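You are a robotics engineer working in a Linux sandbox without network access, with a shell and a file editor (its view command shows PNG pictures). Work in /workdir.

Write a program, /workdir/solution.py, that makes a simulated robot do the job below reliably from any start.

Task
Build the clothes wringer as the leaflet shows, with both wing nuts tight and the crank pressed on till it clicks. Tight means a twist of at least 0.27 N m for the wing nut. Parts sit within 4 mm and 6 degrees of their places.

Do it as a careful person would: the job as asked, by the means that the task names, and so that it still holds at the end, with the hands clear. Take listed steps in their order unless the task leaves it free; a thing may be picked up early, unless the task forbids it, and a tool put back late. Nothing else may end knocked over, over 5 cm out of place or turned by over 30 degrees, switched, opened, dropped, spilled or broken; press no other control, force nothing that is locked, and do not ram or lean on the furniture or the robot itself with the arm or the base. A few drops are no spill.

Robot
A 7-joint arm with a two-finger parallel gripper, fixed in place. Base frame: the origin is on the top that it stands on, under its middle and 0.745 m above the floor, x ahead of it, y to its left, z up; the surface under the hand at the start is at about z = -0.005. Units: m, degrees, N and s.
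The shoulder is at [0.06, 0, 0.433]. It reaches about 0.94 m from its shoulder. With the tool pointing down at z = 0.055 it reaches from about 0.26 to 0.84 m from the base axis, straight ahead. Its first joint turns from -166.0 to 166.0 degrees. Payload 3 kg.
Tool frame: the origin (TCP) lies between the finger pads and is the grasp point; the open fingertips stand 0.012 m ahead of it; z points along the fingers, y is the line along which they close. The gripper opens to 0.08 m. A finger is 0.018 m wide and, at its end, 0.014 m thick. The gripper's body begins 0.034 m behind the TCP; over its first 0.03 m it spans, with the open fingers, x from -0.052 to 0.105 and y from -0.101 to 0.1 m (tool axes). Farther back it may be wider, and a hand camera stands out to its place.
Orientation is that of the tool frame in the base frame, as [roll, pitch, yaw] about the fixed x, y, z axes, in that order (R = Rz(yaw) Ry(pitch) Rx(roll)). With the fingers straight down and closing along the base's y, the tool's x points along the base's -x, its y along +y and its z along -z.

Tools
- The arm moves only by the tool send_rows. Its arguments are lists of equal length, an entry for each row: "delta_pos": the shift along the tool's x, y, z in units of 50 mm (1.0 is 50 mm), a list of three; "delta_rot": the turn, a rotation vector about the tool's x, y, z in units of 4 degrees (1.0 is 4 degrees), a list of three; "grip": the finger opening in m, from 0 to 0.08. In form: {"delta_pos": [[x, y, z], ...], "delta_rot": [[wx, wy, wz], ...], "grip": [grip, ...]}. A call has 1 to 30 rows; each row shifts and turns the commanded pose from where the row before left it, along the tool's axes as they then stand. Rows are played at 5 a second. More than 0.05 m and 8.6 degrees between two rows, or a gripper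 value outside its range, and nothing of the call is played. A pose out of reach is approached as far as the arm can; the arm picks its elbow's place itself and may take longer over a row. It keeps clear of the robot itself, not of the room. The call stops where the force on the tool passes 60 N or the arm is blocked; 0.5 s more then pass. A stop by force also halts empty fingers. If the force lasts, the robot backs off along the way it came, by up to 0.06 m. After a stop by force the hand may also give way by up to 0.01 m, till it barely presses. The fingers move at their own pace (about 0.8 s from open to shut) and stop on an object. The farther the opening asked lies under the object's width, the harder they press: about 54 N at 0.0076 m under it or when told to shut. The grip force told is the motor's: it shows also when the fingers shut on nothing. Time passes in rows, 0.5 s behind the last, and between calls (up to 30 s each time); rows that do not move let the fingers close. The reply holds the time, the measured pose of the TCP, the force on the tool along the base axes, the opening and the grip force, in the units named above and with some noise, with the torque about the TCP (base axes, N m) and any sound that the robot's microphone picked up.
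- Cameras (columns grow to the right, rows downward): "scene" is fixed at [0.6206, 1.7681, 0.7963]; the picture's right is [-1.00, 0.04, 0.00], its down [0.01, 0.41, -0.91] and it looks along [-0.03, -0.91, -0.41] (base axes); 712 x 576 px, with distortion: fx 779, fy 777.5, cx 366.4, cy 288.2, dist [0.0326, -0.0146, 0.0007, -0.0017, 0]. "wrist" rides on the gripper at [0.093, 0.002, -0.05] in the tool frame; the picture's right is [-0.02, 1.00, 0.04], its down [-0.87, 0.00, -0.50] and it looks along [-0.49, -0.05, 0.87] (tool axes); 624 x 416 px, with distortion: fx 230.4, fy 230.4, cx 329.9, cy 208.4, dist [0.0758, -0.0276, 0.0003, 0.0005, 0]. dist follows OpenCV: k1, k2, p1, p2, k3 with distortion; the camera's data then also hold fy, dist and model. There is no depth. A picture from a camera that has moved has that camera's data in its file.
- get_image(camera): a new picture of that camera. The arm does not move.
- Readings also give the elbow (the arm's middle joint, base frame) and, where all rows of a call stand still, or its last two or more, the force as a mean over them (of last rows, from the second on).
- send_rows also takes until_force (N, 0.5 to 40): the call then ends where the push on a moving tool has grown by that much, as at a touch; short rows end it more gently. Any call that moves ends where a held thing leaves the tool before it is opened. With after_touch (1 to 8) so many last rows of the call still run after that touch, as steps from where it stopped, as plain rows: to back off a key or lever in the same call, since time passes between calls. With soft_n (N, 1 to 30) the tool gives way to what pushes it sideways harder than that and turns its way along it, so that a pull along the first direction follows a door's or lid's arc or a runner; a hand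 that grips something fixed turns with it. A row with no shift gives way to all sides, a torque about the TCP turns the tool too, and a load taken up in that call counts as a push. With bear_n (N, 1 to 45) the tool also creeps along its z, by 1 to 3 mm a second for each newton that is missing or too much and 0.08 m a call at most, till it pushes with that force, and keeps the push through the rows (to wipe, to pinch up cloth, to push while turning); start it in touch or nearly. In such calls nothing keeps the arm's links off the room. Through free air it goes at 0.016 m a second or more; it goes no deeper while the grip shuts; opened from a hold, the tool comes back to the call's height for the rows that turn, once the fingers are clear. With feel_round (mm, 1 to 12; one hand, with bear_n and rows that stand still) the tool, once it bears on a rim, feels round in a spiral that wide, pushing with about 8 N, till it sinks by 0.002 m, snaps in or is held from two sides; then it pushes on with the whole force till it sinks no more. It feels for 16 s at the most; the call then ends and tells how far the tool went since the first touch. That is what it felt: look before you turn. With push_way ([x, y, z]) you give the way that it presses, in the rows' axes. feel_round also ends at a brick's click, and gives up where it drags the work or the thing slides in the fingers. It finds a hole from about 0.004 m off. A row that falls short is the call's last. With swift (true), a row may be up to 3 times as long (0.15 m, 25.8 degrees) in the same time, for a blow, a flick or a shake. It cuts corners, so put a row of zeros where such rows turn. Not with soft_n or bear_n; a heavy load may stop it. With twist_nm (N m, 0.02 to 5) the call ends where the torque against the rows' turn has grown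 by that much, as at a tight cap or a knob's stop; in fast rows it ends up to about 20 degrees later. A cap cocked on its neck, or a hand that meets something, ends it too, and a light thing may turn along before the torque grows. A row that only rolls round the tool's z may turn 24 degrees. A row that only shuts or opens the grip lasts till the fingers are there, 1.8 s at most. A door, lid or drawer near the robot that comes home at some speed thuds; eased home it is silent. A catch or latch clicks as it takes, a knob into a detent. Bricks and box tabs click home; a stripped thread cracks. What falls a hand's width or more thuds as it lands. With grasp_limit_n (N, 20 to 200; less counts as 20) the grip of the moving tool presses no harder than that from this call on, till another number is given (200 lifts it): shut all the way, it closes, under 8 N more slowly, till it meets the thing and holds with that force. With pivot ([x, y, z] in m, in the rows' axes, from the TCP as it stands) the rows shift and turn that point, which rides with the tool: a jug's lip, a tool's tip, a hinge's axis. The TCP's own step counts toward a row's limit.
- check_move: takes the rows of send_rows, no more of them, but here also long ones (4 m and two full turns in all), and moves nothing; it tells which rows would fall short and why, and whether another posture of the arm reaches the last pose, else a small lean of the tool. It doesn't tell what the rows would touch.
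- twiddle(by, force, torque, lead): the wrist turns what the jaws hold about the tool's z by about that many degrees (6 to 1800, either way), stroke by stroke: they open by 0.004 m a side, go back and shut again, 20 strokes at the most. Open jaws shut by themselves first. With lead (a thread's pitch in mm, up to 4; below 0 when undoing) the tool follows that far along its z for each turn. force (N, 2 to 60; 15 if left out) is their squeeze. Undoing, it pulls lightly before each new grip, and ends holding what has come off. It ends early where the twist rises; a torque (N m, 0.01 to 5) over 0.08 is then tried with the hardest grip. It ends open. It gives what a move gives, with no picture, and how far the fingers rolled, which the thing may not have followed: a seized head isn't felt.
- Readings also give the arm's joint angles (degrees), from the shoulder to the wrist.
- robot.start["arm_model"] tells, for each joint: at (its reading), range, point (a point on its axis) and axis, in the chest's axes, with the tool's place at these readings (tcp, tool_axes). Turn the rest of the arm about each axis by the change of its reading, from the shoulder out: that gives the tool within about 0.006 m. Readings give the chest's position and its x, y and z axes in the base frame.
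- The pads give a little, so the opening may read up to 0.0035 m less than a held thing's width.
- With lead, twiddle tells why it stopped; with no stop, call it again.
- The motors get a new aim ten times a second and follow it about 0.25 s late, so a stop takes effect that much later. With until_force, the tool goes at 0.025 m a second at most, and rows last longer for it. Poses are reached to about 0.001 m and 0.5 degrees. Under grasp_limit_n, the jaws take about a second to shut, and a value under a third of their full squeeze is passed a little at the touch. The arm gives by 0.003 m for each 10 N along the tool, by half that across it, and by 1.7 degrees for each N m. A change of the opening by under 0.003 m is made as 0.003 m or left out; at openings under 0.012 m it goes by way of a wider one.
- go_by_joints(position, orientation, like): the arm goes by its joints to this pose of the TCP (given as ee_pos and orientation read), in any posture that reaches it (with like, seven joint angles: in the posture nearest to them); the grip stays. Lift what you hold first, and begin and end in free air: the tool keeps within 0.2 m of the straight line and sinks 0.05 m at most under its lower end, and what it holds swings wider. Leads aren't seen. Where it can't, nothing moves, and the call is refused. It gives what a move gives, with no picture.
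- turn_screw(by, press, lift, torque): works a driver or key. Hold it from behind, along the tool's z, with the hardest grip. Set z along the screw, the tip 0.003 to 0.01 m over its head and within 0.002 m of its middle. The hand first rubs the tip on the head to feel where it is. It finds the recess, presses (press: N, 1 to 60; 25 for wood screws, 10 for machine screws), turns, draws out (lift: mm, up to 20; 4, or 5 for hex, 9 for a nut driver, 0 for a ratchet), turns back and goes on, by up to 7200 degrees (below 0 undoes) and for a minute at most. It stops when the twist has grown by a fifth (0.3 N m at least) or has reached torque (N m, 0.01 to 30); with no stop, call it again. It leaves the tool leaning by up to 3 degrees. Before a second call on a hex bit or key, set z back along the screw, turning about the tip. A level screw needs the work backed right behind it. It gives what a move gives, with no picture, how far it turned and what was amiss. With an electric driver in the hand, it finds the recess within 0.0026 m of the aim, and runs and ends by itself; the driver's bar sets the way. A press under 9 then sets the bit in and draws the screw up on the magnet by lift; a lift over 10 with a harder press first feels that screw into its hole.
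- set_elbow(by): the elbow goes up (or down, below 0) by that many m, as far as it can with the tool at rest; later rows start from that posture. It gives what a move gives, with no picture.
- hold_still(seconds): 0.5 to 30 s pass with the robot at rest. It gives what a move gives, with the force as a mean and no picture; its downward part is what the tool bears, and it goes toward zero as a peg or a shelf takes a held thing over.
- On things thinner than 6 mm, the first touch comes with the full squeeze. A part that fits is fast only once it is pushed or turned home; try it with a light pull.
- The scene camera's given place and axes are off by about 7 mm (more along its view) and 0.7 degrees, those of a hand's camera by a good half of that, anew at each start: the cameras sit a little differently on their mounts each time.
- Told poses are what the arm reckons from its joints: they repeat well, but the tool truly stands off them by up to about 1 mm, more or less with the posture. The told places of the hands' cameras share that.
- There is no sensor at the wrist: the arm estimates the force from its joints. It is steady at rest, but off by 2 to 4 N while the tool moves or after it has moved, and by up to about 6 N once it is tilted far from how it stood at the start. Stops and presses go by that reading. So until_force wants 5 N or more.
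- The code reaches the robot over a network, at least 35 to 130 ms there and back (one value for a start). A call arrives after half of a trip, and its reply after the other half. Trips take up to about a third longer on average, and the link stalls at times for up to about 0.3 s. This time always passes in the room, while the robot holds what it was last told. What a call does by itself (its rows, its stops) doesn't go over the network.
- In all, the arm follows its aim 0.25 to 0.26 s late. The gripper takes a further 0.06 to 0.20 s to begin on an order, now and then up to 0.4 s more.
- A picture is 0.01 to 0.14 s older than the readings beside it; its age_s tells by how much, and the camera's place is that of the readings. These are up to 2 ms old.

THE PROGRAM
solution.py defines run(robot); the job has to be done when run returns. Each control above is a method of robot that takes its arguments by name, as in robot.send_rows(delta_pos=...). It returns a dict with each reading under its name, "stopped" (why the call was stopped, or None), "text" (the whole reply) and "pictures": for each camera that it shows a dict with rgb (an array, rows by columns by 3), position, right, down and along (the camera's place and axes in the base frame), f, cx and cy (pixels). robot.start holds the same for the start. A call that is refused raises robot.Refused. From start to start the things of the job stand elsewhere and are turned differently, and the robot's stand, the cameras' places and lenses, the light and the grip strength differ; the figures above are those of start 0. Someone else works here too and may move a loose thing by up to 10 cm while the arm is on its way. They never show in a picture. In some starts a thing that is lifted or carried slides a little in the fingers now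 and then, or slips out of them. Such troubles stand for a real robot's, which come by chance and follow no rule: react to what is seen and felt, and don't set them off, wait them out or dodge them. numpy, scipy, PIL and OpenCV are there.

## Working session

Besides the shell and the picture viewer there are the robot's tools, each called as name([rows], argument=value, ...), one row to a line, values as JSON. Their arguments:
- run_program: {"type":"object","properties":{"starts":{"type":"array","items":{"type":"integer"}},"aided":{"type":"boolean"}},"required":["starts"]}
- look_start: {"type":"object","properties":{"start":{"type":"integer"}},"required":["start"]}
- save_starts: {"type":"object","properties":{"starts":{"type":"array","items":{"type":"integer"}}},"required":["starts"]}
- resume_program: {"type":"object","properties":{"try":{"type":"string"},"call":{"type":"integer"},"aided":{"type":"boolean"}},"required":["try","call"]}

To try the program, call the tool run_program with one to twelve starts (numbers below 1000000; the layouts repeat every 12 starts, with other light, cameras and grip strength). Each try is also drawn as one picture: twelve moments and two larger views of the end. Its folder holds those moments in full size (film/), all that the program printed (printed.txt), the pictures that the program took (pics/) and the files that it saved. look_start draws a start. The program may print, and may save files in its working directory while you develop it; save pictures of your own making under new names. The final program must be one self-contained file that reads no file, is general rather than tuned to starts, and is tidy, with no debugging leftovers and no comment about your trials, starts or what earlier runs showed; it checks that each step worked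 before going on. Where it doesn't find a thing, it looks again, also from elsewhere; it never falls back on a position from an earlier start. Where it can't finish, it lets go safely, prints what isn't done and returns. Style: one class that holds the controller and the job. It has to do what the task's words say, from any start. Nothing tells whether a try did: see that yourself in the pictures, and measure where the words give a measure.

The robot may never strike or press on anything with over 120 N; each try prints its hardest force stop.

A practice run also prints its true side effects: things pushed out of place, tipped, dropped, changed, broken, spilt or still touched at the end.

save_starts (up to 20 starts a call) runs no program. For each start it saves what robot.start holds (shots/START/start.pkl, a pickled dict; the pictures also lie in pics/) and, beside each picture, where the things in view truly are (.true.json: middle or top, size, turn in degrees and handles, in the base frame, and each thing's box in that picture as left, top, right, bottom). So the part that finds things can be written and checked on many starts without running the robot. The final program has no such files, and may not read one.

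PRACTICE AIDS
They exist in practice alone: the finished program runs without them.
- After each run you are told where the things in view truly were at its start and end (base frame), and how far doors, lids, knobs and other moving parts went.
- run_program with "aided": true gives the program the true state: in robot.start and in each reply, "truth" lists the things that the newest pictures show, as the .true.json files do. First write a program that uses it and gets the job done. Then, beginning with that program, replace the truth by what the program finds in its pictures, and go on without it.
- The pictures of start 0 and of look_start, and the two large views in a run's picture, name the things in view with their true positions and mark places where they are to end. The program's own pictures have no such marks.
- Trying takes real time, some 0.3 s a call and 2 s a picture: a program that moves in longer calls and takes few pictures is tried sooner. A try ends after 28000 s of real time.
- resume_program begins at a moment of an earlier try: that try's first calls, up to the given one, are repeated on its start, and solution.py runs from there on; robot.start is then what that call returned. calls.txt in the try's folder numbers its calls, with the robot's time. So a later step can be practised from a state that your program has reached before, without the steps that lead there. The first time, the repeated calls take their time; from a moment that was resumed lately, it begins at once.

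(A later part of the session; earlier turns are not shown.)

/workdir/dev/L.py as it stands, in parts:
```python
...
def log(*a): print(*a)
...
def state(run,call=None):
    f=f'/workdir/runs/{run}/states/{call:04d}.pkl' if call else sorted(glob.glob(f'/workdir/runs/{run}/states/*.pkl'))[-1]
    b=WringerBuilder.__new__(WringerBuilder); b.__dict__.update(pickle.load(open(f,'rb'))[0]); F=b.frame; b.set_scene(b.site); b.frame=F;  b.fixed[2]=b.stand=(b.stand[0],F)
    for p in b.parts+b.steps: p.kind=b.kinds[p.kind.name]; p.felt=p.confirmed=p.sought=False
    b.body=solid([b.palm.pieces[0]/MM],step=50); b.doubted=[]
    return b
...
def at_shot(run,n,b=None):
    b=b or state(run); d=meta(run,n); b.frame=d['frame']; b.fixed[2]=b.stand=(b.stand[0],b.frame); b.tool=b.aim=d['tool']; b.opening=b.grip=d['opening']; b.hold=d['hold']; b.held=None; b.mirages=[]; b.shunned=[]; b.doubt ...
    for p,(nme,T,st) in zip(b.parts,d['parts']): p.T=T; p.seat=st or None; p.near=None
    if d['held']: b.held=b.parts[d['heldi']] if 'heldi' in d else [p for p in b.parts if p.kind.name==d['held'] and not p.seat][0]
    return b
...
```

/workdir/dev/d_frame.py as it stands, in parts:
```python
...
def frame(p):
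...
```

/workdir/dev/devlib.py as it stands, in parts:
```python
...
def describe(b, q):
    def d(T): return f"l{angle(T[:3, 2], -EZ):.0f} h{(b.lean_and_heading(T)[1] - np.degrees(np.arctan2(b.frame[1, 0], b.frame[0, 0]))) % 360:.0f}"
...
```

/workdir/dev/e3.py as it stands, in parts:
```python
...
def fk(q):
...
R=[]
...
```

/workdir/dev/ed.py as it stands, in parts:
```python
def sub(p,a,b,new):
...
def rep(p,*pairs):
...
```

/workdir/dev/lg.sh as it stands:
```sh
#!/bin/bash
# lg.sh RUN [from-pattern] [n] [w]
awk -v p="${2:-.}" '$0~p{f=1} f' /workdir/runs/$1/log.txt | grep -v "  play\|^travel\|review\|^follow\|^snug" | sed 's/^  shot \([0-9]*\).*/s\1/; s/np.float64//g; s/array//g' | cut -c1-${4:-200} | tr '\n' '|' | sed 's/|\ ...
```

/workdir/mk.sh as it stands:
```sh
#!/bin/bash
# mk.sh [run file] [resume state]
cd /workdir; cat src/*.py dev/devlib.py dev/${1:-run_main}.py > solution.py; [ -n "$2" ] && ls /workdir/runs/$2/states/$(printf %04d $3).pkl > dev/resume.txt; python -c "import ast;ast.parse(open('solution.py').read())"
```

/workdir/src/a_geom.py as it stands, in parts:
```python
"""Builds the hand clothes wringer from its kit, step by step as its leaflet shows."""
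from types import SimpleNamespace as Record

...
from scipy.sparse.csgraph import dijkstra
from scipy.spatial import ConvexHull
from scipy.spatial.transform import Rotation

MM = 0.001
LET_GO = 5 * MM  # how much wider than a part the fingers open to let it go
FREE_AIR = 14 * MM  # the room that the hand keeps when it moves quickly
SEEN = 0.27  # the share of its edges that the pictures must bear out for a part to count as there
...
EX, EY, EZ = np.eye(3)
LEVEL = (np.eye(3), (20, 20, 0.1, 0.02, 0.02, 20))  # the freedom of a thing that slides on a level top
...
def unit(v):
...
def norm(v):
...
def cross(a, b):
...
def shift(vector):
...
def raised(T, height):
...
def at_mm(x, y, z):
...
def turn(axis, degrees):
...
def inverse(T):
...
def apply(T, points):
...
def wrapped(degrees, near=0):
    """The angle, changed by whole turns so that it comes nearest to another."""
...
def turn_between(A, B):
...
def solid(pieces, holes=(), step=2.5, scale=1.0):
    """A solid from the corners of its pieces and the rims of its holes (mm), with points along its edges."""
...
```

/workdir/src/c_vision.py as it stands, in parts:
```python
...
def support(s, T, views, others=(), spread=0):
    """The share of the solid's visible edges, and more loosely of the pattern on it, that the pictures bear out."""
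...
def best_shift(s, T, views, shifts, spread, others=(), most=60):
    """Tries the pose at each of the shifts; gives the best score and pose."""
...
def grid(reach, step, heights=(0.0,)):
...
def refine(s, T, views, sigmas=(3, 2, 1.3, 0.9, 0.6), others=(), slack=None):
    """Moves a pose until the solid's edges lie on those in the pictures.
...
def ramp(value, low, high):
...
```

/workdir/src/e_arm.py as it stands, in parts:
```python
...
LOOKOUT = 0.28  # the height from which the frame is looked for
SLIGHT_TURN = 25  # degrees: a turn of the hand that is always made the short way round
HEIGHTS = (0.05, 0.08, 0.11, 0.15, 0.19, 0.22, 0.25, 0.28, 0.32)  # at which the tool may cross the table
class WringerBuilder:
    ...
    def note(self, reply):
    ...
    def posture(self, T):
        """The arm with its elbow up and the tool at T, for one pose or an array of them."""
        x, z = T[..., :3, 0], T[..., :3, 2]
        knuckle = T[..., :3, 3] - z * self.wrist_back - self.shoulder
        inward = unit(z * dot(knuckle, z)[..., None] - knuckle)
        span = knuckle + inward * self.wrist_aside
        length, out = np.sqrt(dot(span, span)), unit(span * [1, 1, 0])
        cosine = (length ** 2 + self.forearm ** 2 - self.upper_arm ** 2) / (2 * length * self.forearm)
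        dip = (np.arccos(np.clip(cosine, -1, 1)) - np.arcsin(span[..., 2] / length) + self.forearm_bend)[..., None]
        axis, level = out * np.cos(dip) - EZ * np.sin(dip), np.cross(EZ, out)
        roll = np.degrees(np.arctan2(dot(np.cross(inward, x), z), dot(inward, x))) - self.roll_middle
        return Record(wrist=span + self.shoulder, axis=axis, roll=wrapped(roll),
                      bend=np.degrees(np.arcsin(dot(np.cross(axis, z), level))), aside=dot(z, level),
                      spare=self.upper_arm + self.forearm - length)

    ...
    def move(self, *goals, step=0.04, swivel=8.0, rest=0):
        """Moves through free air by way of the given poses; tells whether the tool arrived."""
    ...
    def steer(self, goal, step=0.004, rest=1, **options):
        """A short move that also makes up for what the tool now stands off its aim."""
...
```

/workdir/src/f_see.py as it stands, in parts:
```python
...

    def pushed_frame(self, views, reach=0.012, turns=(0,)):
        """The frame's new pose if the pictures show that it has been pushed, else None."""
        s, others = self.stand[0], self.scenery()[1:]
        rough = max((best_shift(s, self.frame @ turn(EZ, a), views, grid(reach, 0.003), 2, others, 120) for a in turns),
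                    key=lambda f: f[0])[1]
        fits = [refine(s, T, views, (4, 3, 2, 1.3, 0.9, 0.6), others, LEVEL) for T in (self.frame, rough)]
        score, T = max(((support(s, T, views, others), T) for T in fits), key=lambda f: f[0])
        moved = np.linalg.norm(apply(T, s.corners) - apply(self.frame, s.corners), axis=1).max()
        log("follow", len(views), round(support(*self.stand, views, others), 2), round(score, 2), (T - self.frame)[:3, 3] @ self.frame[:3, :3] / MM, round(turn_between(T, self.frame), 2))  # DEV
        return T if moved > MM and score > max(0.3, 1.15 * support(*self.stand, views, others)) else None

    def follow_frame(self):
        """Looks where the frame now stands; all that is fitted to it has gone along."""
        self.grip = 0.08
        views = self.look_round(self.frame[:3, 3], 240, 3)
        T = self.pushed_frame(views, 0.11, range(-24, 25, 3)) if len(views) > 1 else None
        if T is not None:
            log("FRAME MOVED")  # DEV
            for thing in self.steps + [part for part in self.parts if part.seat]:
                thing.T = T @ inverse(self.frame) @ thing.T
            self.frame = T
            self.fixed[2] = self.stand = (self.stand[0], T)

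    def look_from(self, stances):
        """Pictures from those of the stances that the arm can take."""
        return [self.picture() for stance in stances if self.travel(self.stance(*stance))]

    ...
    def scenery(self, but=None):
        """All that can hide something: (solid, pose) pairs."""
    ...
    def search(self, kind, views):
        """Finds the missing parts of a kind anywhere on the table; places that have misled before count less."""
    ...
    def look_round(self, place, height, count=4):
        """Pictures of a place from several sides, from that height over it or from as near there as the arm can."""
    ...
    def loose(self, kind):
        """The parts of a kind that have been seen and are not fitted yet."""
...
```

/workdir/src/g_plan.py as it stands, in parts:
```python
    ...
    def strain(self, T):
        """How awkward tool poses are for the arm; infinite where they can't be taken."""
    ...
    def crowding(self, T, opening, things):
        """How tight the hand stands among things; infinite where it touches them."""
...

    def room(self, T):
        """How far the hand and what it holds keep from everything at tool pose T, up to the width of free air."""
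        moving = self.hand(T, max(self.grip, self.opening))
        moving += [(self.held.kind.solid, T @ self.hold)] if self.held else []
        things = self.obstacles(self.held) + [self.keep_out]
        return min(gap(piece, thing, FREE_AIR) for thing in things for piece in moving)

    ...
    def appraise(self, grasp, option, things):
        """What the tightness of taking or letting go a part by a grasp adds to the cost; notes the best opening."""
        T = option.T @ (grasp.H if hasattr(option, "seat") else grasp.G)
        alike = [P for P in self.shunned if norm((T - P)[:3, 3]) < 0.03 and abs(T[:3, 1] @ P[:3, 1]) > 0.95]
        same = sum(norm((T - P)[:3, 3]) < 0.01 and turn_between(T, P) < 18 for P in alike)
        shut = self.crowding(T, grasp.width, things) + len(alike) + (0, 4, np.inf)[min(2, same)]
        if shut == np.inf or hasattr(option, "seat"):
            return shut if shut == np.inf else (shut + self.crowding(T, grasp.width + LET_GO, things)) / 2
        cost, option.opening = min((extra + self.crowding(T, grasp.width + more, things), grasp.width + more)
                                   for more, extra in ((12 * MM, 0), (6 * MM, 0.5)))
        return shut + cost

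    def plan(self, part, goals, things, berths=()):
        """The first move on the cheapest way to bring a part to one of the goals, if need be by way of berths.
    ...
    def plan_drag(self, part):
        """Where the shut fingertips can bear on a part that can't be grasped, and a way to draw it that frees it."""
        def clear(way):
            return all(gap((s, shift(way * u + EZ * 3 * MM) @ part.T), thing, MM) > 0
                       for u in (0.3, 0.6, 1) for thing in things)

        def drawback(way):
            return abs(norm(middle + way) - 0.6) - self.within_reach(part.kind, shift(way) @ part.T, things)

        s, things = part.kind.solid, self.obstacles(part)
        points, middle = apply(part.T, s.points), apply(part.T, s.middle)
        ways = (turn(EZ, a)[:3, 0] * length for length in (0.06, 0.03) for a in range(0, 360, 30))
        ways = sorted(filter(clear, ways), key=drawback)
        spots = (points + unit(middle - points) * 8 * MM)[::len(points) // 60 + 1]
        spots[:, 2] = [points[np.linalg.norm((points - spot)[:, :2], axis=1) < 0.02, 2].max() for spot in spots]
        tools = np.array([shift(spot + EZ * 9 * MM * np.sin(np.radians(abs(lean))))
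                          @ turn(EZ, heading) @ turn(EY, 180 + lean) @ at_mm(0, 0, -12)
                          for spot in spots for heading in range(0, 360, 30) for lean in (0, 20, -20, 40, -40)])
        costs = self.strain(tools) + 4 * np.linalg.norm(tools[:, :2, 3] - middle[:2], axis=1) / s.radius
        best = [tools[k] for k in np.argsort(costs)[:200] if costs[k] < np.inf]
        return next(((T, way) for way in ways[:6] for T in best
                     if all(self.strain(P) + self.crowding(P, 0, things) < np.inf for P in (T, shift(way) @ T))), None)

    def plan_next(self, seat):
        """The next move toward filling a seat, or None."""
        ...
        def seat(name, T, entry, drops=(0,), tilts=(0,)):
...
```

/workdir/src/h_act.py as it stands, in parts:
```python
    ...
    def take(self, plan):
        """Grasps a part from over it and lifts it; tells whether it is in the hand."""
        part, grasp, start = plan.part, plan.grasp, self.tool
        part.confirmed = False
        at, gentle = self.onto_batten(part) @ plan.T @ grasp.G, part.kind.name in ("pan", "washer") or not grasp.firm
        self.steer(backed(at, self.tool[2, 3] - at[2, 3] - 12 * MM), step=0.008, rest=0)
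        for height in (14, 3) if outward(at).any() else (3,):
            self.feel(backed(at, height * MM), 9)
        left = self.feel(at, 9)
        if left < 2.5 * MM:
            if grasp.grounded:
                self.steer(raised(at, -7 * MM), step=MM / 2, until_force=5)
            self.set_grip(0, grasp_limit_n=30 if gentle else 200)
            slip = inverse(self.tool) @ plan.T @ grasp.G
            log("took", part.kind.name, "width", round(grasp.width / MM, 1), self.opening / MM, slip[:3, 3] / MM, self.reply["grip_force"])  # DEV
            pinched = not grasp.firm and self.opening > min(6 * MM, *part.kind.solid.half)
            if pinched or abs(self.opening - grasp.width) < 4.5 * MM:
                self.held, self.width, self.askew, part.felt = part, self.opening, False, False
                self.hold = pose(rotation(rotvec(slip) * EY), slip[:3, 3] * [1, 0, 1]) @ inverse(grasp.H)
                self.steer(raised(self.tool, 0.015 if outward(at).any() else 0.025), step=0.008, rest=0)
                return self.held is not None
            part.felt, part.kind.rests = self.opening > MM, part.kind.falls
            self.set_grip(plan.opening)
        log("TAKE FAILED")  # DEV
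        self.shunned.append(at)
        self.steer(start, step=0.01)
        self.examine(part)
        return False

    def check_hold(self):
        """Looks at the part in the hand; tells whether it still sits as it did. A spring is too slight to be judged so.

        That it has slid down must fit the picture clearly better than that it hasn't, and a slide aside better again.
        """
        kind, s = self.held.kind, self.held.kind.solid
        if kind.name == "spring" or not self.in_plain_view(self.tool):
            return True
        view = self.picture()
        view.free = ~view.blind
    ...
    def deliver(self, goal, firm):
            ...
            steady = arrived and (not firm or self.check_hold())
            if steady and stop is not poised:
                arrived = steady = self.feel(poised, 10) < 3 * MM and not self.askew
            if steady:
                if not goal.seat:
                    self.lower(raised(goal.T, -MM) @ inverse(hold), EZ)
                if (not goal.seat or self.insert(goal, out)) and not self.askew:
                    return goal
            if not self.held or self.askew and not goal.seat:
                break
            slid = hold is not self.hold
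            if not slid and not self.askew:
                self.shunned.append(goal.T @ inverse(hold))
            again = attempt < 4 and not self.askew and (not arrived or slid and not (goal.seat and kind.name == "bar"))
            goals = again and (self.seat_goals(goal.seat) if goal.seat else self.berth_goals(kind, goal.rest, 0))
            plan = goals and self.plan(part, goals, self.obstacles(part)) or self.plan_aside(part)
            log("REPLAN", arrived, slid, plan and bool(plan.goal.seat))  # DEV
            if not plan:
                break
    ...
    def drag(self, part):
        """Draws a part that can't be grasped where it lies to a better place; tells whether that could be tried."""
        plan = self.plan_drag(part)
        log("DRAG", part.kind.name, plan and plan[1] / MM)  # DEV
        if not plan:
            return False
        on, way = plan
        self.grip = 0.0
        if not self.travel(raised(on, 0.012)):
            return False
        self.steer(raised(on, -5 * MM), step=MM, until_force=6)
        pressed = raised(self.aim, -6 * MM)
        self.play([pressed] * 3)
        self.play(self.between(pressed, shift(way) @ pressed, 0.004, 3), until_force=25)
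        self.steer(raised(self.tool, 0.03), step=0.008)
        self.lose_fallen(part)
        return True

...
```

```bash
cd /workdir; grep -n "^def distance" -A32 src/a_geom.py | cut -d- -f2-; grep -n "^def ramp" -A4 src/*.py | cut -d- -f2-; cat dev/t_plan.py; sed -n '/^def describe/,/^def show/p' dev/devlib.py; cat dev/ed.py; grep -n "^def outward\|^def backward" -A6 src/*.py | cut -d- -f2-
```

```text
159:def distance(s, points):
    """Signed distance of points from a solid, a little short of the truth near its edges."""
    heights = s.planes[:, :3] @ points.T + s.planes[:, 3:]
    return np.min([h.max(0) for h in np.split(heights, s.starts[1:])], axis=0)


def gap(a, b, limit):
    """The distance between two (solid, pose) pairs, where it is under the limit."""
    least = limit
    for (s, S), (t, T) in ((a, b), (b, a)):
        relative = inverse(S) @ T
        if np.any(np.abs(apply(relative, t.middle) - s.middle) > s.half + t.radius + limit):
            return limit
        points = apply(relative, t.points)
        points = points[np.all(np.abs(points - s.middle) < s.half + limit, axis=1)]
        if len(points):
            least = min(least, distance(s, points).min())
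    return least


def hidden(s, points, eye, slack=0.3 * MM):
    """Which of the points the solid hides from the eye (all in the solid's axes)."""
    planes = s.planes.astype(np.float32)
    near = planes[:, :3] @ points.T.astype(np.float32) + (planes[:, 3:] + np.float32(slack))
    far = (planes[:, :3] @ eye + planes[:, 3] + slack).astype(np.float32)[:, None]
    crossing = near / (near - far + np.float32(1e-12))
    enter = np.where(near > 0, np.where(far > 0, 2, crossing), 0)
    leave = np.where((far > 0) & (near <= 0), crossing, 1)
    cuts = s.starts[1:]
    return np.any([a.max(0) < b.min(0) for a, b in zip(np.split(enter, cuts), np.split(leave, cuts))], axis=0)


def edges_seen(s, eye):
src/c_vision.py:214:def ramp(value, low, high):
215-    return np.clip((value - low) / (high - low), 0, 1)
216-
217-
218-def colour_map(view, colour):
from L import *
def desc(b,T):
    return f"l{angle(T[:3,2],-EZ):.0f} h{(b.lean_and_heading(T)[1]-np.degrees(np.arctan2(b.frame[1,0],b.frame[0,0])))%360:.0f}"
def diag(b,p,seat):
    th=b.obstacles(p); f=lambda T,g,m: np.isfinite(b.strain(T@g.G)) and np.isfinite(b.crowding(T@g.G,g.width+m,th))
    A={i for i,g in enumerate(p.kind.grasps) if any(f(T,g,.006) for T in lookalikes(p.kind,p.T))}
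    B={i for i,g in enumerate(p.kind.grasps) if g.fits and any(f(o.T,g,.005) for o in b.seat_goals(seat)[::-1])}
    print('   ',p.kind.name,apply(inverse(b.frame),p.T[:3,3])/MM,'down',-p.T[2,:3],'zdir',p.T[:3,2]@b.frame[:3,:3],'picks',len(A),'goals',len(B),'berths',len(b.berths(p,th)))
    if not A: whypick(b,p,5)
if __name__=='__main__':
  for k in map(int,sys.argv[1:]):
    b,V=builder7(k); t0=time.process_time(); line=''
    b.parts=[Record(kind=b.kinds[n],T=T,seat=None) for n,T in pickle.load(open(f'dev/fit1_{k}.pkl','rb'))[1]]
    for seat in b.seats():
        seat.name=seat.kind.name; q=b.plan_next(seat)
        if q: p=q.part; line+=f"{seat.name[:5]}{'*'*(q.moves-1)} {q.cost:.0f} {desc(b,q.T@q.grasp.G).split()[0]}>{desc(b,q.goal.T@q.grasp.G)} d{q.goal.drop/MM:.0f} w{q.grasp.width/MM:.0f}{'' if q.grasp.firm else ' PINCH'} t{angle(q.goal.T[:3,2],EZ):.0f}| "*bool(q.cost>13.5 or not q.goal.seat)
        if not q or p.kind.name!=seat.name:
            p=[p for p in b.parts if p.kind.name==seat.name and not p.seat][0]; line+=seat.name.upper()+'?'*(p.T is None)+'| '
            if p.T is not None: diag(b,p,seat)
        p.seat=seat; p.T=seat.T if seat.name!='nut' else raised(seat.T,-.0063)
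    print(k,round(time.process_time()-t0),line.replace(' r0','').replace(' t0','').replace(' d0',''))
def describe(b, q):
    def d(T): return f"l{angle(T[:3, 2], -EZ):.0f} h{(b.lean_and_heading(T)[1] - np.degrees(np.arctan2(b.frame[1, 0], b.frame[0, 0]))) % 360:.0f}"
    return f"moves {getattr(q, 'moves', 1)} cost {q.cost:.1f} at {apply(inverse(b.frame), q.T[:3, 3]) / MM} up {q.T[2, :3]} {d(q.T @ q.grasp.G)} > {d(q.goal.T @ q.grasp.H)} drop {q.goal.drop / MM:.0f} w{q.grasp.width / MM:.0f} G{q.grasp.G[:3, 3] / MM} {'' if q.grasp.firm else 'PINCH'}"
def show(b, views, kind, T, size=240):
def sub(p,a,b,new):
    p='/workdir/'+p; s=open(p).read(); i=s.index(a); j=s.index(b,i) if b else len(s); open(p,'w').write(s[:i]+new+s[j:])
def rep(p,*pairs):
    p='/workdir/'+p; s=open(p).read()
    for a,b in zip(pairs[::2],pairs[1::2]):
        assert a in s,(p,a); s=s.replace(a,b)
    open(p,'w').write(s)
src/b_tkinds.py:181:def backward(T):
182-    """The way up for the tool at T that keeps to the plane of the pads."""
183-    return unit(EZ - T[:3, 1] * T[2, 1])
184-
185-
src/b_tkinds.py:186:def outward(T):
187-    """The way along the pads that leads away from the robot's plinth, for a tool that stands beside it; else zero."""
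188-    way = unit(T[:3, 3] * [1, 1, 0]) * (np.abs(T[:2, 3]).max() < 0.25)
189-    return way - T[:3, 1] * (T[:3, 1] @ way)
190-
191-
192-def backed(T, length):
```

```bash
cd /workdir; cp -r src bak/src_052; cd dev; python - <<'E'
from ed import *
rep('src/a_geom.py','from scipy.spatial import ConvexHull\n','from scipy.spatial import ConvexHull\nfrom scipy.spatial.distance import cdist\n')
rep('src/e_arm.py','''SLIGHT_TURN = 25''','''HOUSING_ASIDE, HOUSING_RADIUS = 0.075, 0.055  # the round housing on one side of the wrist joint
SLIGHT_TURN = 25''',
'''        return Record(wrist=span + self.shoulder, axis=axis, roll=wrapped(roll),
''','''        wrist = span + self.shoulder
        return Record(wrist=wrist, housing=wrist + np.cross(z, inward) * HOUSING_ASIDE, axis=axis, roll=wrapped(roll),
''')
rep('src/g_plan.py','''    def room(self, T):
''','''    def housing_room(self, T):
        """How far the wrist's housing keeps from the kit, wherever the arm may swing it round a tool at pose T."""
        arm = self.posture(T)
        swings = np.linspace(-1, 1, 5) * (30 + 45 * ramp(arm.bend, 40, -10))
        middles = np.array([apply(T @ turn(EZ, a) @ inverse(T), arm.housing) for a in swings])
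        tall = [self.stand] + [(part.kind.solid, part.T) for part in self.parts if part.seat]
        return min(cdist(s.points, apply(inverse(P), middles)).min() for s, P in tall) - HOUSING_RADIUS

    def room(self, T):
''','''        if shut == np.inf or hasattr(option, "seat"):
            return shut if shut == np.inf else (shut + self.crowding(T, grasp.width + LET_GO, things)) / 2
''','''        if shut == np.inf:
            return shut
        near = 10 * ramp(self.housing_room(T), 5 * MM, -20 * MM)
        if hasattr(option, "seat"):
            return near + (shut + self.crowding(T, grasp.width + LET_GO, things)) / 2
''','''        return shut + cost
''','''        return near + shut + cost
''')
E
cat > t_hs.py <<'E'
from L import *
for run in sys.argv[1:]:
    for i,f in enumerate(sorted(os.listdir(f'/workdir/runs/{run}/states'))):
        b=state(run,int(f[:4])); seat=next((s for s in b.steps if not s.done),None)
        if seat is None or seat.kind.name in('washer','block','spring') or not b.loose(seat.kind): continue
        for p in b.parts: p.confirmed=True
        hr=b.housing_room; b.housing_room=lambda T:1.0; t=time.process_time(); q=b.plan_next(seat); t0=time.process_time()-t; del b.housing_room
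        if not q: continue
        rooms=lambda q:[int(hr(T)/MM) for T in (q.T@q.grasp.G,q.goal.T@q.grasp.H)]
        if min(rooms(q))<5:
            t=time.process_time(); n=b.plan_next(seat); d=lambda q:(lambda s:s[:s.index(' at ')]+s[s.index('] l')+1:s.index(' G[')])(describe(b,q))[6:]+'P'*(not q.grasp.firm)
            print(run[9:],i,seat.kind.name[:5],rooms(q),d(q),'==>',rooms(n),d(n),f'{t0:.0f}s {time.process_time()-t:.0f}s',flush=True)
E
(timeout 560 python t_hs.py 052_start{313,150,311,309,312,307} > /tmp/h1.txt 2>&1 & timeout 560 python t_hs.py 052_start{322,314,315,316,317,320} > /tmp/h2.txt 2>&1; wait); cat /tmp/h1.txt /tmp/h2.txt | cut -c1-190
```

```text
313 16 guide [4, 105] 1 cost 15.4 l30 h79 > l60 h105 drop 0 w20 ==> [4, 105] 1 cost 15.7 l30 h79 > l60 h105 drop 0 w20 0s 0s
```

```bash
cd /workdir/dev; cat > e4.py <<'E'
exec(open('/workdir/dev/e3.py').read().split('R=[]')[0])
for run in sys.argv[1:]:
    fs=sorted(os.listdir(f'/workdir/runs/{run}/states')); step=-1; worst={}
    for l in open(f'/workdir/runs/{run}/log.txt'):
        if l.startswith('== CHECK'):
            step=int(l.split()[2]); call=int(l.split()[4])
            if step==0: b=state(run,call); steps=b.steps
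            b.parts=[Record(kind=s.kind,T=s.T,seat=s) for s in steps[:step]]
        k=re.search(r' q (\[.*?\])',l)
        if not k or not l.startswith('  play') or step<0: continue
        q=eval(k[1]); o,T=fk(q); c=o[4][0]+o[5][1]*.075
        if c[2]>.3: continue
        d=min(cdist(s.points,apply(inverse(P),c[None])).min() for s,P in b.scenery())/MM-55
        if d<25 and d<worst.get(step,(99,))[0]: worst[step]=(int(d),'m',int(b.housing_room(T)/MM),'b',int(b.posture(T).bend),int(q[4]))
    if worst: print(run,worst,flush=True)
E
R=$(cd ../runs; ls -d 0{42,49,51,52}_start*); (timeout 560 python e4.py $(echo "$R" | sed -n 1~2p) > /tmp/h1.txt 2>&1 & timeout 560 python e4.py $(echo "$R" | sed -n 2~2p) > /tmp/h2.txt 2>&1; wait); cat /tmp/h1.txt /tmp/h2.txt | sort | tr -d "',"| cut -c1-190
```

```text
042_start49 {16: (0 m 2 b -17 -62)}
042_start53 {0: (20 m 17 b 12 17)}
042_start58 {12: (22 m 18 b 3 -93)}
049_start205 {16: (-8 m -6 b -15 -69)}
049_start85 {3: (23 m 13 b 36 -38) 16: (-16 m 3 b -18 -118)}
051_start150 {13: (16 m 15 b 18 -40)}
051_start301 {3: (23 m 10 b 37 -19)}
051_start304 {0: (14 m 14 b 8 42)}
051_start305 {0: (18 m 18 b 12 41)}
051_start308 {0: (19 m 17 b 18 -49)}
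051_start310 {12: (24 m 19 b 4 -87)}
052_start150 {13: (13 m 16 b 18 -43)}
052_start313 {16: (5 m -1 b -17 -120)}
052_start314 {0: (8 m 5 b 15 -49)}
```

```bash
cd /workdir/dev; python - <<'E'
from ed import *
rep('src/g_plan.py','np.linspace(-1, 1, 5) * (30 + 45 * ramp(arm.bend, 40, -10))','np.linspace(-1, 1, 9) * (30 + 70 * ramp(arm.bend, 35, -20))','ramp(self.housing_room(T), 5 * MM, -20 * MM)','ramp(self.housing_room(T), 15 * MM, -5 * MM)')
rep('dev/t_hs.py','min(rooms(q))<5','min(rooms(q))<15')
E
(timeout 570 python t_hs.py 049_start{85,205} 052_start{313,150,311,309,312,307} 051_start{301,304,305} > /tmp/h1.txt 2>&1 & timeout 570 python t_hs.py 042_start{49,58} 052_start{322,314,315,316,317,320} 051_start{308,310,302} > /tmp/h2.txt 2>&1; wait); cat /tmp/h1.txt /tmp/h2.txt | cut -c1-190; cd ..; for r in 049_start85 049_start205 051_start301; do bash dev/lg.sh $r "CHECK 16 " 30 150 | grep "^plan guide"; done
```

```text
85 3 drive [13, 54] 1 cost 7.4 l10 h270 > l10 h360 drop 0 w37 ==> [18, 80] 1 cost 7.7 l16 h90 > l16 h180 drop 0 w37 0s 1s
85 16 guide [-16, 108] 1 cost 15.3 l30 h79 > l60 h105 drop 0 w20 ==> [101, 92] 2 cost 18.3 l0 h259 > l0 h79 drop 0 w20 0s 1s
205 3 drive [13, 96] 1 cost 7.6 l24 h90 > l26 h178 drop 0 w37 ==> [19, 85] 1 cost 8.0 l16 h90 > l16 h180 drop 0 w37 1s 1s
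205 16 guide [-27, 107] 1 cost 15.4 l30 h85 > l60 h105 drop 0 w20 ==> [96, 92] 2 cost 18.4 l0 h265 > l0 h79 drop 0 w20 0s 1s
313 16 guide [-19, 105] 1 cost 15.4 l30 h79 > l60 h105 drop 0 w20 ==> [99, 95] 2 cost 18.3 l0 h259 > l0 h79 drop 0 w20 0s 1s
301 3 drive [13, 54] 1 cost 7.2 l10 h270 > l10 h0 drop 0 w37 ==> [18, 80] 1 cost 7.5 l16 h90 > l16 h180 drop 0 w37 0s 1s
301 16 guide [-20, 108] 1 cost 15.4 l30 h80 > l60 h105 drop 0 w20 ==> [97, 92] 2 cost 18.3 l0 h260 > l0 h79 drop 0 w20 0s 1s
304 0 pan [48, 14] 1 cost 6.5 l1 h181 > l0 h180 drop 0 w56 ==> [56, 36] 1 cost 6.5 l8 h182 > l8 h180 drop 0 w56 0s 0s
304 9 bar [156, 12] 2 cost 18.7 l14 h278 > l18 h186 drop 0 w42P ==> [162, 56] 2 cost 18.7 l26 h278 > l28 h188 drop 0 w42P 0s 0s
49 3 drive [14, 96] 1 cost 7.6 l24 h90 > l26 h178 drop 0 w37 ==> [14, 96] 1 cost 7.9 l24 h90 > l26 h178 drop 0 w37 1s 1s
49 16 guide [-20, 107] 1 cost 15.4 l30 h81 > l60 h105 drop 0 w20 ==> [98, 92] 2 cost 18.3 l0 h261 > l0 h79 drop 0 w20 0s 1s
322 17 crank [11, 105] 3 cost 29.4 l0 h77 > l0 h287 drop 0 w17 ==> [14, 107] 3 cost 29.7 l0 h77 > l0 h287 drop 0 w17 0s 0s
plan guide moves 1 cost 15.3 at [ 199.7 -250.7    0. ] up [-1.  0. -0.] l30 h79 > l60 h105 drop 0 w20 G[-6.5  0.  17.3] |s107
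plan guide moves 1 cost 9.0 at [ 283.7 -128.2    9.6] up [-1.  0.  0.] l45 h259 > l45 h75 drop 0 w20 G[-5.3  0.  18.9] |s114|s115
plan guide moves 1 cost 15.4 at [ 188.7 -252.4    0.3] up [-1.  0. -0.] l30 h85 > l60 h105 drop 0 w20 G[-6.5  0.  17.3] |s92
plan guide moves 2 cost 19.4 at [ 190.3 -230.6    0.3] up [-1.  0. -0.] l0 h266 > l0 h79 drop 0 w20 G[-7.   0.  10.7] |s93|s94
plan guide moves 1 cost 8.7 at [ 273.5 -124.8    9.6] up [-1.  0.  0.] l45 h259 > l45 h75 drop 0 w20 G[-5.3  0.  18.9] |s96|s97
plan guide moves 1 cost 15.4 at [ 198.6 -247.1    0. ] up [-1.  0. -0.] l30 h80 > l60 h105 drop 0 w20 G[-6.5  0.  17.3] |s95|s96
```

```bash
cd /workdir; for r in runs/0{30,31,42,44,47,48,49,51,52}_start*; do [ $r = runs/052_start313 ] || awk -v r=${r#runs/} '/^== CHECK/{s=$3} /^REPLAN False/&&last!~/^(ASKEW|DROPPED)/{x=last; sub(/ open .* q \[[^]]*\]/,"",x); print r, s, substr(x,1,140)} {last=$0}' $r/log.txt; done | cut -c1-170
```

```text
030_start24 3 travel [  0.5  -1.1 124.3] None True
030_start34 3 travel [  1.1  -1.  122.7] None True
031_start36 3 travel [ 15.1  -1.1 124.2] None True
042_start48 3 travel [  1.6  -1.  124.1] None True
042_start58 3 travel [  1.3  -1.2 123.3] None True
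044_start60 3 travel [  0.3  -0.8 123.7] None True
044_start70 3 travel [ 14.1  -1.1 123. ] None True
047_start84 17   play 6 {'until_force': 10} at [318.9 -83.9  35.6] err [0.5 1.  2.6] 0.21 [-0.9, 0.8, 5.1] 
049_start204 3 travel [  0.7  -1.1 124.4] None True
049_start210 3 travel [ 25.7  -1.8 129. ] None True
049_start84 3 travel [  0.4  -1.1 124.3] None True
051_start307 4 travel [ -0.1  -1.1 120.2] None True
051_start308 3 travel [ -0.8  -1.1 122.2] None True
052_start307 4 travel [  0.9  -0.9 119.6] None True
052_start312 3 travel [  0.7  -1.  124.1] None True
052_start320 3 travel [ -1.1  -1.1 122.2] None True
```

```bash
cd /workdir/dev; python - <<'E'
from ed import *
rep('src/a_geom.py','from types import','from itertools import takewhile\nfrom types import')
rep('src/f_see.py','''gone along."""
        self.grip = 0.08
''','''gone along."""
        self.grip = self.grip if self.held else 0.08
''')
rep('src/h_act.py','''            if not self.held or self.askew and not goal.seat:
                break
''','''            if goal.seat and not arrived and self.reply["stopped"] and not self.askew:
                goal.seat.missed = True
                self.follow_frame()
            if not self.held or self.askew and not goal.seat:
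                break
''','''step=0.008, rest=0)
                return self.held is not None
''','''step=0.008, rest=0)
                self.draw_in(plan.goal.T)
                return self.held is not None
''','''    def check_hold(self):
''','''    def draw_in(self, goal):
        """Starts a part that was taken far out on its way low over the table, where it can't tumble out of reach."""
        def far_and_free(T):
            return self.held and norm(T[:2, 3]) > 0.74 and self.strain(T) < np.inf and self.room(T) >= FREE_AIR

        way = unit((goal - self.aim)[:3, 3] * [1, 1, 0])
        low = list(takewhile(far_and_free, (shift((way * k + EZ) * 0.015) @ self.aim for k in range(10))))
        if len(low) > 3:
            log("draw in", len(low))  # DEV
            self.move(low[0], low[-1], step=0.02)

    def check_hold(self):
''','''        self.steer(raised(on, -5 * MM), step=MM, until_force=6)
''','''        self.shunned.append(on)
        self.steer(raised(on, min(-5 * MM, self.floors[1] + 20 * MM - on[2, 3])), step=MM, until_force=6)
''')
rep('src/g_plan.py','''        best = [tools[k] for k in np.argsort(costs)[:200]''','''        costs += 3 * sum(np.linalg.norm(tools[:, :3, 3] - T[:3, 3], axis=1) < 0.015 for T in self.shunned)
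        best = [tools[k] for k in np.argsort(costs)[:200]''')
E
sed -n '/^def checkpoint/,/^def true_error/p' devlib.py | cut -c1-220 | head -50
```

```text
def checkpoint(b, label):
    _B[0] = b; _RNG[0] = _RNG[0] or np.random.default_rng(int(abs(b.site[0, 3]) * 1e6))
    os.makedirs('states', exist_ok=True); r, b.robot = b.robot, None; _LAST[:] = r.calls, 330 if label in (12, 13) and not _INJECT[0] else 200
    keep = {k: b.__dict__.pop(k) for k in ('survey',) if k in b.__dict__}
    pickle.dump((b.__dict__, r.calls, label), open(f'states/{r.calls:04d}.pkl', 'wb')); b.robot = r; b.__dict__.update(keep)
    log('== CHECK', label, 'call', r.calls, 'real', round(time.time() - _T0), 'cpu', round(time.process_time()), 'sim', b.reply['time'])
def restore(robot):
    """The builder, fresh or as it was at the resumed moment."""
    robot = Counted(robot)
    if robot.start.get('time', 1) == 0: return WringerBuilder(robot), None
    state, robot.calls, label = pickle.load(open(open('/workdir/dev/resume.txt').read().strip(), 'rb'))
    b = WringerBuilder.__new__(WringerBuilder); b.__dict__.update(state); b.robot = robot; F = b.frame; b.set_scene(b.site); b.frame = F; b.fixed[2] = b.stand = (b.stand[0], F)
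    for p in b.parts + b.steps: p.kind = b.kinds[p.kind.name]
    for p in b.parts: p.felt = p.confirmed = False
    b.body = solid([b.palm.pieces[0] / MM], step=50); b.doubted = []
    log('resumed', label, robot.calls, robot.start.get('ee_pos'), b.tool[:3, 3].tolist())
    return b, label
```

```bash
cd /workdir/dev; python - <<'E'
from ed import *
rep('dev/devlib.py',"    log('resumed', label","    if norm(b.tool[:3, 3] - robot.start['ee_pos']) > .005: b.note(robot.hold_still(seconds=.5)); b.aim = b.tool; b.grip = min(b.opening, .08)\n    log('resumed', label")
E
cd ..; ./mk.sh run_main 052_start313 551; cat dev/resume.txt; grep -n "shot 58 " runs/052_start311/log.txt
```

```text
/workdir/runs/052_start313/states/0551.pkl
393:  shot 58 call 227 real 920 cpu 101 sim 449.0
```

resume_program(try="052_start313", call=561, aided=true)

```text
start 313: the program ran to its end; ended at 1504 s after 202 calls; force stops 0; side effects: wr guide1 is still touched; picture: runs/053_start313/film.png
truly, at the start (base frame, m): drip pan middle [0.791, 0.096, 0.017], turned 123.0 degrees; drive roller middle [0.809, -0.142, 0.029], turned -49.0 degrees; top roller middle [0.753, -0.093, 0.029], turned -49.0 degrees; top bar middle [0.884, -0.198, 0.028], turned -148.0 degrees; feed shelf middle [0.609, 0.25, 0.019], turned -68.0 degrees; bearing fork middle [0.351, 0.233, 0.036], turned -90.0 degrees; pressure block middle [0.437, 0.164, 0.019], turned 44.0 degrees; coil spring middle [0.346, 0.379, 0.008], turned 106.0 degrees; cloth guide middle [0.483, 0.279, 0.018], turned 167.0 degrees; steel washer middle [0.41, 0.352, 0.016], turned 131.0 degrees; bearing fork middle [0.57, 0.385, 0.027], turned 77.0 degrees; pressure block middle [0.46, 0.231, 0.019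], turned 0.0 degrees; coil spring middle [0.326, 0.418, 0.008], turned 64.0 degrees; cloth guide middle [0.633, 0.321, 0.007], turned 121.0 degrees; steel washer middle [0.461, 0.401, 0.016], turned -35.0 degrees; wringer crank middle [0.566, 0.184, 0.016], turned 18.0 degrees
truly, at the end (base frame, m): drip pan middle [0.592, 0.032, 0.028], turned -37.0 degrees; drive roller middle [0.586, 0.037, 0.064], turned 52.0 degrees; top roller middle [0.593, 0.033, 0.101], turned 53.0 degrees; top bar middle [0.593, 0.032, 0.156], turned -37.0 degrees; feed shelf middle [0.624, 0.072, 0.074], turned -37.0 degrees; bearing fork middle [0.673, -0.029, 0.077], turned -37.0 degrees; pressure block middle [0.672, -0.028, 0.119], turned 143.0 degrees; coil spring middle [0.672, -0.028, 0.132], turned 104.0 degrees; cloth guide middle [0.572, 0.112, 0.089], turned -170.0 degrees; steel washer middle [0.66, -0.045, 0.155], turned 46.0 degrees; bearing fork middle [0.514, 0.093, 0.077], turned -38.0 degrees; pressure block middle [0.514, 0.093, 0.119], turned -38.0 degrees; cloth guide middle [0.667, -0.001, 0.164], turned 94.0 degrees; steel washer middle [0.526, 0.109, 0.155], turned 64.0 degrees; wringer crank middle [0.566, 0.184, 0.016], turned 18.0 degrees; wing nut middle [0.66, -0.045, 0.166], turned -78.0 degrees
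~^^^^^^^^^^^^^^^^^^^^^^^^^^^
  File "solution.py", line 975, in play
    self.note(self.robot.send_rows(delta_pos=shifts, delta_rot=turns, grip=grips, **options))
              ~~~~~~~~~~~~~~~~~~~~^^^^^^^^^^^^^^^^^^^^^^^^^^^^^^^^^^^^^^^^^^^^^^^^^^^^^^^^^^
  File "solution.py", line 2195, in call
    if self.calls - _LAST[0] > _LAST[1]: _LAST[0] = 10**9; raise RuntimeError('step cap')
                                                           ^^^^^^^^^^^^^^^^^^^^^^^^^^^^^^
RuntimeError: step cap
```

```bash
cd /workdir; cp bak/solution_050.py solution.py; grep -n "follow\|FRAME\|REPLAN\|shot" runs/053_start313/log.txt | cut -c1-120 | head -32; grep -n "^def best_shift" -A22 src/*.py | cut -d- -f3-; grep -n "^def grid" -A5 src/*.py | cut -d- -f3-
```

```text
6:  shot 1 call 554 real 1736 cpu 2 sim 1081.3
9:  shot 2 call 556 real 1738 cpu 2 sim 1082.9
20:  shot 3 call 564 real 1754 cpu 3 sim 1098.8
28:  shot 4 call 569 real 1766 cpu 3 sim 1111.6
32:  shot 5 call 572 real 1769 cpu 3 sim 1115.7
48:  shot 6 call 583 real 1813 cpu 3 sim 1138.5
51:  shot 7 call 585 real 1818 cpu 4 sim 1142.1
54:  shot 8 call 587 real 1824 cpu 4 sim 1145.7
55:follow 3 0.13 0.17 [ 14.9 -24.6  -0. ] 14.14
56:REPLAN False False True
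64:  shot 9 call 593 real 1858 cpu 5 sim 1163.8
67:  shot 10 call 595 real 1864 cpu 5 sim 1167.4
70:  shot 11 call 597 real 1870 cpu 5 sim 1171.0
71:follow 3 0.13 0.16 [ 14.7 -24.5  -0. ] 14.1
72:REPLAN False False True
80:  shot 12 call 603 real 1908 cpu 6 sim 1187.6
83:  shot 13 call 605 real 1914 cpu 6 sim 1191.2
86:  shot 14 call 607 real 1921 cpu 6 sim 1194.9
87:follow 3 0.13 0.14 [-0.7  1.3  0. ] 0.33
88:REPLAN False False True
96:  shot 15 call 613 real 1962 cpu 7 sim 1213.1
99:  shot 16 call 615 real 1968 cpu 7 sim 1216.8
102:  shot 17 call 617 real 1973 cpu 7 sim 1220.4
103:follow 3 0.13 0.17 [ 15.2 -24.8  -0. ] 14.07
104:REPLAN False False False
113:  shot 18 call 623 real 1999 cpu 8 sim 1236.2
120:  shot 19 call 628 real 2011 cpu 8 sim 1248.4
123:  shot 20 call 630 real 2014 cpu 8 sim 1252.0
126:  shot 21 call 632 real 2017 cpu 8 sim 1255.6
127:follow 3 0.13 0.17 [ 14.5 -26.1  -0. ] 15.22
131:  shot 22 call 634 real 2026 cpu 12 sim 1262.3
134:  shot 23 call 636 real 2028 cpu 12 sim 1263.8
src/c_vision.py:143:def best_shift(s, T, views, shifts, spread, others=(), most=60):
    """Tries the pose at each of the shifts; gives the best score and pose."""
    total, count = np.zeros(len(shifts)), 6
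    for view in views:
        points, pixels, normals = outline(s.pattern or s, T, view, others)
        few = np.linspace(0, len(points) - 1, min(most, len(points))).astype(int)
        slopes = (project(view, points[few, None] + np.eye(3) * MM) - pixels[few, None]) / MM
        moved = (shifts @ slopes.transpose(1, 0, 2).reshape(3, -1)).reshape(len(shifts), -1, 2)
        total += edge_response(view, pixels[few] + moved, normals[few], spread).sum(1)
        count += len(few)
    best = int(np.argmax(total))
    return total[best] / count, shift(shifts[best]) @ T


def grid(reach, step, heights=(0.0,)):
    side = np.arange(-(reach // step), reach // step + 1) * step
    return np.array([[x, y, z] for x in side for y in side for z in heights if np.hypot(x, y) <= reach])


def refine(s, T, views, sigmas=(3, 2, 1.3, 0.9, 0.6), others=(), slack=None):
    """Moves a pose until the solid's edges lie on those in the pictures.

    slack = (axes, six spreads in mm and degrees) holds the pose near the one given, along and about those axes.
src/c_vision.py:157:def grid(reach, step, heights=(0.0,)):
    side = np.arange(-(reach // step), reach // step + 1) * step
    return np.array([[x, y, z] for x in side for y in side for z in heights if np.hypot(x, y) <= reach])


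def refine(s, T, views, sigmas=(3, 2, 1.3, 0.9, 0.6), others=(), slack=None):
```

```bash
cd /workdir/dev; python - <<'E'
from ed import *
sub('src/f_see.py','    def pushed_frame','    def look_from','''    def pushed_frame(self, views):
        """The frame's new pose if the pictures show that it has been pushed a little, else None."""
        s, others = self.stand[0], self.scenery()[1:]
        rough = best_shift(s, self.frame, views, grid(0.012, 0.003), 2, others, 120)[1]
        fits = [refine(s, T, views, (4, 3, 2, 1.3, 0.9, 0.6), others, LEVEL) for T in (self.frame, rough)]
        score, T = max(((support(s, T, views, others), T) for T in fits), key=lambda f: f[0])
        moved = np.linalg.norm(apply(T, s.corners) - apply(self.frame, s.corners), axis=1).max()
        log("follow", len(views), round(support(*self.stand, views, others), 2), round(score, 2), (T - self.frame)[:3, 3] @ self.frame[:3, :3] / MM, round(turn_between(T, self.frame), 2))  # DEV
        return T if moved > MM and score > max(0.3, 1.15 * support(*self.stand, views, others)) else None

    def pushed_wringer(self, views):
        """The frame's new pose, roughly, if the pictures show it well out of place with its large parts, else None."""
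        built = [self.stand] + [(part.kind.solid, part.T) for part in self.parts if part.seat and part.kind.large]
        s = solid([apply(inverse(self.frame) @ T, piece) / MM for one, T in built for piece in one.pieces], step=4)
        rough = [best_shift(s, self.frame @ turn(EZ, a), views, grid(0.11, 0.003), 2, (), 120) for a in range(-30, 31, 3)]
        rough = [best_shift(s, T, views, grid(0.018, 0.002), 2, (), 120) for _, T in rough]
        fits = [refine(s, T, views, (4, 3, 2, 1.3, 0.9, 0.6), (), LEVEL)
                for T in [self.frame] + [T for _, T in sorted(rough, key=lambda f: -f[0])[:3]]]
        scores = [support(s, T, views) for T in fits]
        log("whole", np.round(scores, 2))  # DEV
        return fits[np.argmax(scores)] if max(scores) > max(SEEN, 1.3 * scores[0]) else None

    def follow_frame(self):
        """Looks where the frame now stands; all that is fitted to it has gone along."""
        self.grip = self.grip if self.held else 0.08
        views = self.look_round(self.frame[:3, 3], 240, 3)
        for pushed in (self.pushed_wringer, self.pushed_frame) if len(views) > 1 else ():
            if (T := pushed(views)) is not None:
                log("FRAME MOVED")  # DEV
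                for thing in self.steps + [part for part in self.parts if part.seat]:
                    thing.T = T @ inverse(self.frame) @ thing.T
                self.frame = T
                self.fixed[2] = self.stand = (self.stand[0], T)

''')
E
grep -n "^def support\|^def solid" -A2 ../src/*.py | cut -c1-170
cat > t_fol.py <<'E'
from L import *
import L,re
rng=np.random.default_rng(0); out=[]; L.log=lambda *a:out.append(a)
cases=[]
for r in sorted(glob.glob('/workdir/runs/0[45][1249]_start*')):
    if not os.path.exists(r+'/log.txt'): continue
    ids=[]; step=-1
    for l in open(r+'/log.txt'):
        if l.startswith('== CHECK'): step=int(l.split()[2])
        if l.startswith('  shot'): ids.append(int(l.split()[1]))
        if l.startswith('follow 3'): cases.append((step,r[14:],ids[-3:]))
cases.sort(); print(len(cases),[c[0] for c in cases])
seen={}
for step,run,ids in cases:
    seen[step]=seen.get(step,0)+1
    if seen[step]>3: continue
    b=at_shot(run,ids[-1]); V=views(b,run,ids); b.look_round=lambda *a:V; F=b.frame; line=''; t=time.process_time()
    for d,a in ((0,0),(15,5),(35,18),(60,25),(100,5)):
        b=at_shot(run,ids[-1],b); T=F@turn(EZ,(u:=rng.uniform(0,360)))@at_mm(d,0,0)@turn(EZ,-u+a*rng.choice([-1,1]))
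        for p in b.parts:
            if p.seat: p.T=T@inverse(F)@p.T
        b.frame=T; b.fixed[2]=b.stand=(b.stand[0],T); out.clear(); b.follow_frame()
        line+=f' | {norm((b.frame-F)[:3,3])/MM:.1f} {turn_between(b.frame,F):.1f} {out[0][1][0]}>{max(out[0][1])}'
    print(step,run,line,round((time.process_time()-t)/5,1),flush=True)
E
timeout 570 python t_fol.py 2>&1 | cut -c1-200
```

```text
../src/a_geom.py:125:def solid(pieces, holes=(), step=2.5, scale=1.0):
../src/a_geom.py-126-    """A solid from the corners of its pieces and the rims of its holes (mm), with points along its edges."""
../src/a_geom.py-127-    planes, edges, count = [], [], 0
--
../src/c_vision.py:136:def support(s, T, views, others=(), spread=0):
../src/c_vision.py-137-    """The share of the solid's visible edges, and more loosely of the pattern on it, that the pictures bear out."""
../src/c_vision.py-138-    found = [edge_response(view, *outline(s, T, view, others)[1:], spread) for view in views]
57 [0, 0, 0, 0, 0, 3, 4, 4, 4, 7, 9, 9, 10, 10, 12, 12, 12, 12, 12, 12, 12, 12, 12, 12, 12, 12, 12, 12, 13, 14, 14, 15, 15, 15, 15, 15, 15, 15, 15, 15, 15, 15, 15, 16, 16, 16, 17, 17, 17, 17, 17, 17, 
0 042_start50  | 0.0 0.0 0.56>0.56 | 0.2 0.2 0.55>0.56 | 0.3 0.0 0.11>0.56 | 0.3 0.0 0.1>0.56 | 0.3 0.0 0.11>0.56 1.5
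0 042_start57  | 0.0 0.0 0.57>0.57 | 0.3 0.0 0.19>0.57 | 0.3 0.0 0.1>0.57 | 0.3 0.0 0.1>0.57 | 0.3 0.0 0.08>0.57 1.8
0 044_start60  | 0.0 0.0 0.51>0.51 | 0.2 0.0 0.5>0.51 | 0.2 0.0 0.16>0.51 | 0.2 0.0 0.1>0.51 | 0.2 0.0 0.11>0.51 1.7
3 051_start309  | 0.0 0.0 0.45>0.45 | 0.4 0.1 0.22>0.45 | 0.4 0.1 0.13>0.45 | 0.4 0.1 0.11>0.45 | 0.4 0.1 0.09>0.45 2.0
4 044_start63  | 0.0 0.0 0.43>0.43 | 0.3 0.1 0.28>0.43 | 0.3 0.1 0.14>0.43 | 0.3 0.1 0.1>0.43 | 0.3 0.1 0.17>0.43 2.4
4 051_start307  | 0.0 0.0 0.44>0.44 | 0.5 0.1 0.29>0.44 | 0.5 0.1 0.17>0.44 | 0.5 0.1 0.09>0.44 | 0.5 0.1 0.18>0.44 2.4
4 051_start310  | 0.0 0.0 0.42>0.42 | 0.4 0.0 0.24>0.42 | 0.4 0.0 0.12>0.42 | 0.4 0.0 0.08>0.42 | 0.4 0.0 0.1>0.42 2.4
7 052_start309  | 0.0 0.0 0.51>0.51 | 0.7 0.0 0.24>0.51 | 0.7 0.0 0.11>0.51 | 0.7 0.0 0.08>0.51 | 0.7 0.0 0.15>0.51 2.7
9 044_start70  | 0.0 0.0 0.48>0.48 | 0.3 0.1 0.38>0.48 | 0.2 0.2 0.13>0.48 | 0.2 0.2 0.09>0.48 | 0.2 0.2 0.12>0.48 2.3
9 044_start70  | 0.0 0.0 0.48>0.49 | 0.2 0.1 0.2>0.48 | 0.2 0.1 0.1>0.48 | 0.2 0.1 0.09>0.48 | 0.2 0.1 0.17>0.49 2.3
10 042_start58  | 0.0 0.0 0.52>0.52 | 15.0 5.0 0.42>0.52 | 0.6 0.1 0.11>0.52 | 0.6 0.1 0.09>0.52 | 0.6 0.1 0.23>0.52 2.7
10 051_start310  | 0.0 0.0 0.52>0.52 | 0.7 0.0 0.2>0.52 | 0.7 0.0 0.12>0.52 | 0.7 0.0 0.1>0.52 | 0.7 0.0 0.11>0.51 3.0
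12 042_start50  | 0.0 0.0 0.52>0.52 | 15.0 5.0 0.41>0.52 | 0.5 0.0 0.12>0.52 | 0.5 0.0 0.07>0.52 | 100.0 5.0 0.12>0.23 3.0
12 042_start51  | 0.0 0.0 0.5>0.5 | 0.3 0.2 0.19>0.5 | 0.3 0.2 0.16>0.5 | 0.3 0.2 0.09>0.5 | 100.0 5.0 0.1>0.23 3.0
12 042_start55  | 0.0 0.0 0.52>0.52 | 1.6 0.4 0.43>0.52 | 0.5 0.3 0.1>0.52 | 0.5 0.3 0.08>0.52 | 0.5 0.3 0.08>0.52 2.8
13 042_start52  | 3.5 0.1 0.48>0.48 | 2.9 0.1 0.22>0.48 | 2.9 0.1 0.13>0.48 | 2.9 0.1 0.11>0.48 | 2.9 0.1 0.12>0.48 3.0
14 051_start305  | 0.0 0.0 0.53>0.53 | 0.5 0.4 0.43>0.53 | 0.5 0.1 0.12>0.53 | 0.5 0.1 0.1>0.53 | 0.5 0.1 0.14>0.53 2.5
14 052_start320  | 0.0 0.0 0.49>0.49 | 0.3 0.2 0.16>0.49 | 0.3 0.2 0.1>0.49 | 0.4 0.2 0.08>0.49 | 0.3 0.2 0.09>0.49 2.6
15 042_start48  | 0.0 0.0 0.51>0.51 | 0.3 0.1 0.19>0.51 | 0.3 0.1 0.11>0.51 | 0.3 0.1 0.08>0.51 | 0.7 0.1 0.13>0.51 2.8
15 044_start68  | 0.0 0.0 0.5>0.5 | 0.5 0.1 0.22>0.5 | 0.5 0.1 0.1>0.5 | 0.5 0.1 0.09>0.5 | 0.5 0.1 0.1>0.5 3.1
15 044_start70  | 0.0 0.0 0.51>0.51 | 0.4 0.1 0.35>0.51 | 0.4 0.1 0.1>0.51 | 0.4 0.1 0.1>0.51 | 0.4 0.1 0.14>0.51 2.6
16 042_start49  | 0.0 0.0 0.53>0.53 | 0.7 0.2 0.32>0.53 | 0.7 0.2 0.11>0.53 | 0.7 0.2 0.08>0.53 | 0.8 0.2 0.11>0.53 2.9
16 042_start59  | 0.0 0.0 0.51>0.52 | 1.0 0.1 0.2>0.52 | 1.0 0.1 0.13>0.52 | 1.0 0.1 0.08>0.52 | 0.4 0.4 0.13>0.42 3.2
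16 049_start85  | 10.9 0.2 0.53>0.53 | 11.0 0.3 0.16>0.53 | 10.9 0.3 0.11>0.53 | 11.0 0.3 0.06>0.53 | 10.9 0.3 0.11>0.53 2.9
17 042_start49  | 0.0 0.0 0.51>0.51 | 0.7 0.2 0.2>0.51 | 0.7 0.2 0.13>0.51 | 0.7 0.2 0.11>0.51 | 0.7 0.2 0.17>0.51 2.8
17 042_start58  | 0.0 0.0 0.51>0.51 | 4.4 2.7 0.4>0.51 | 0.5 0.1 0.11>0.51 | 0.5 0.1 0.06>0.51 | 0.5 0.1 0.13>0.51 3.1
17 044_start62  | 0.0 0.0 0.5>0.5 | 0.9 0.2 0.23>0.5 | 0.9 0.2 0.13>0.5 | 0.9 0.2 0.09>0.5 | 100.0 5.0 0.12>0.22 3.1
```

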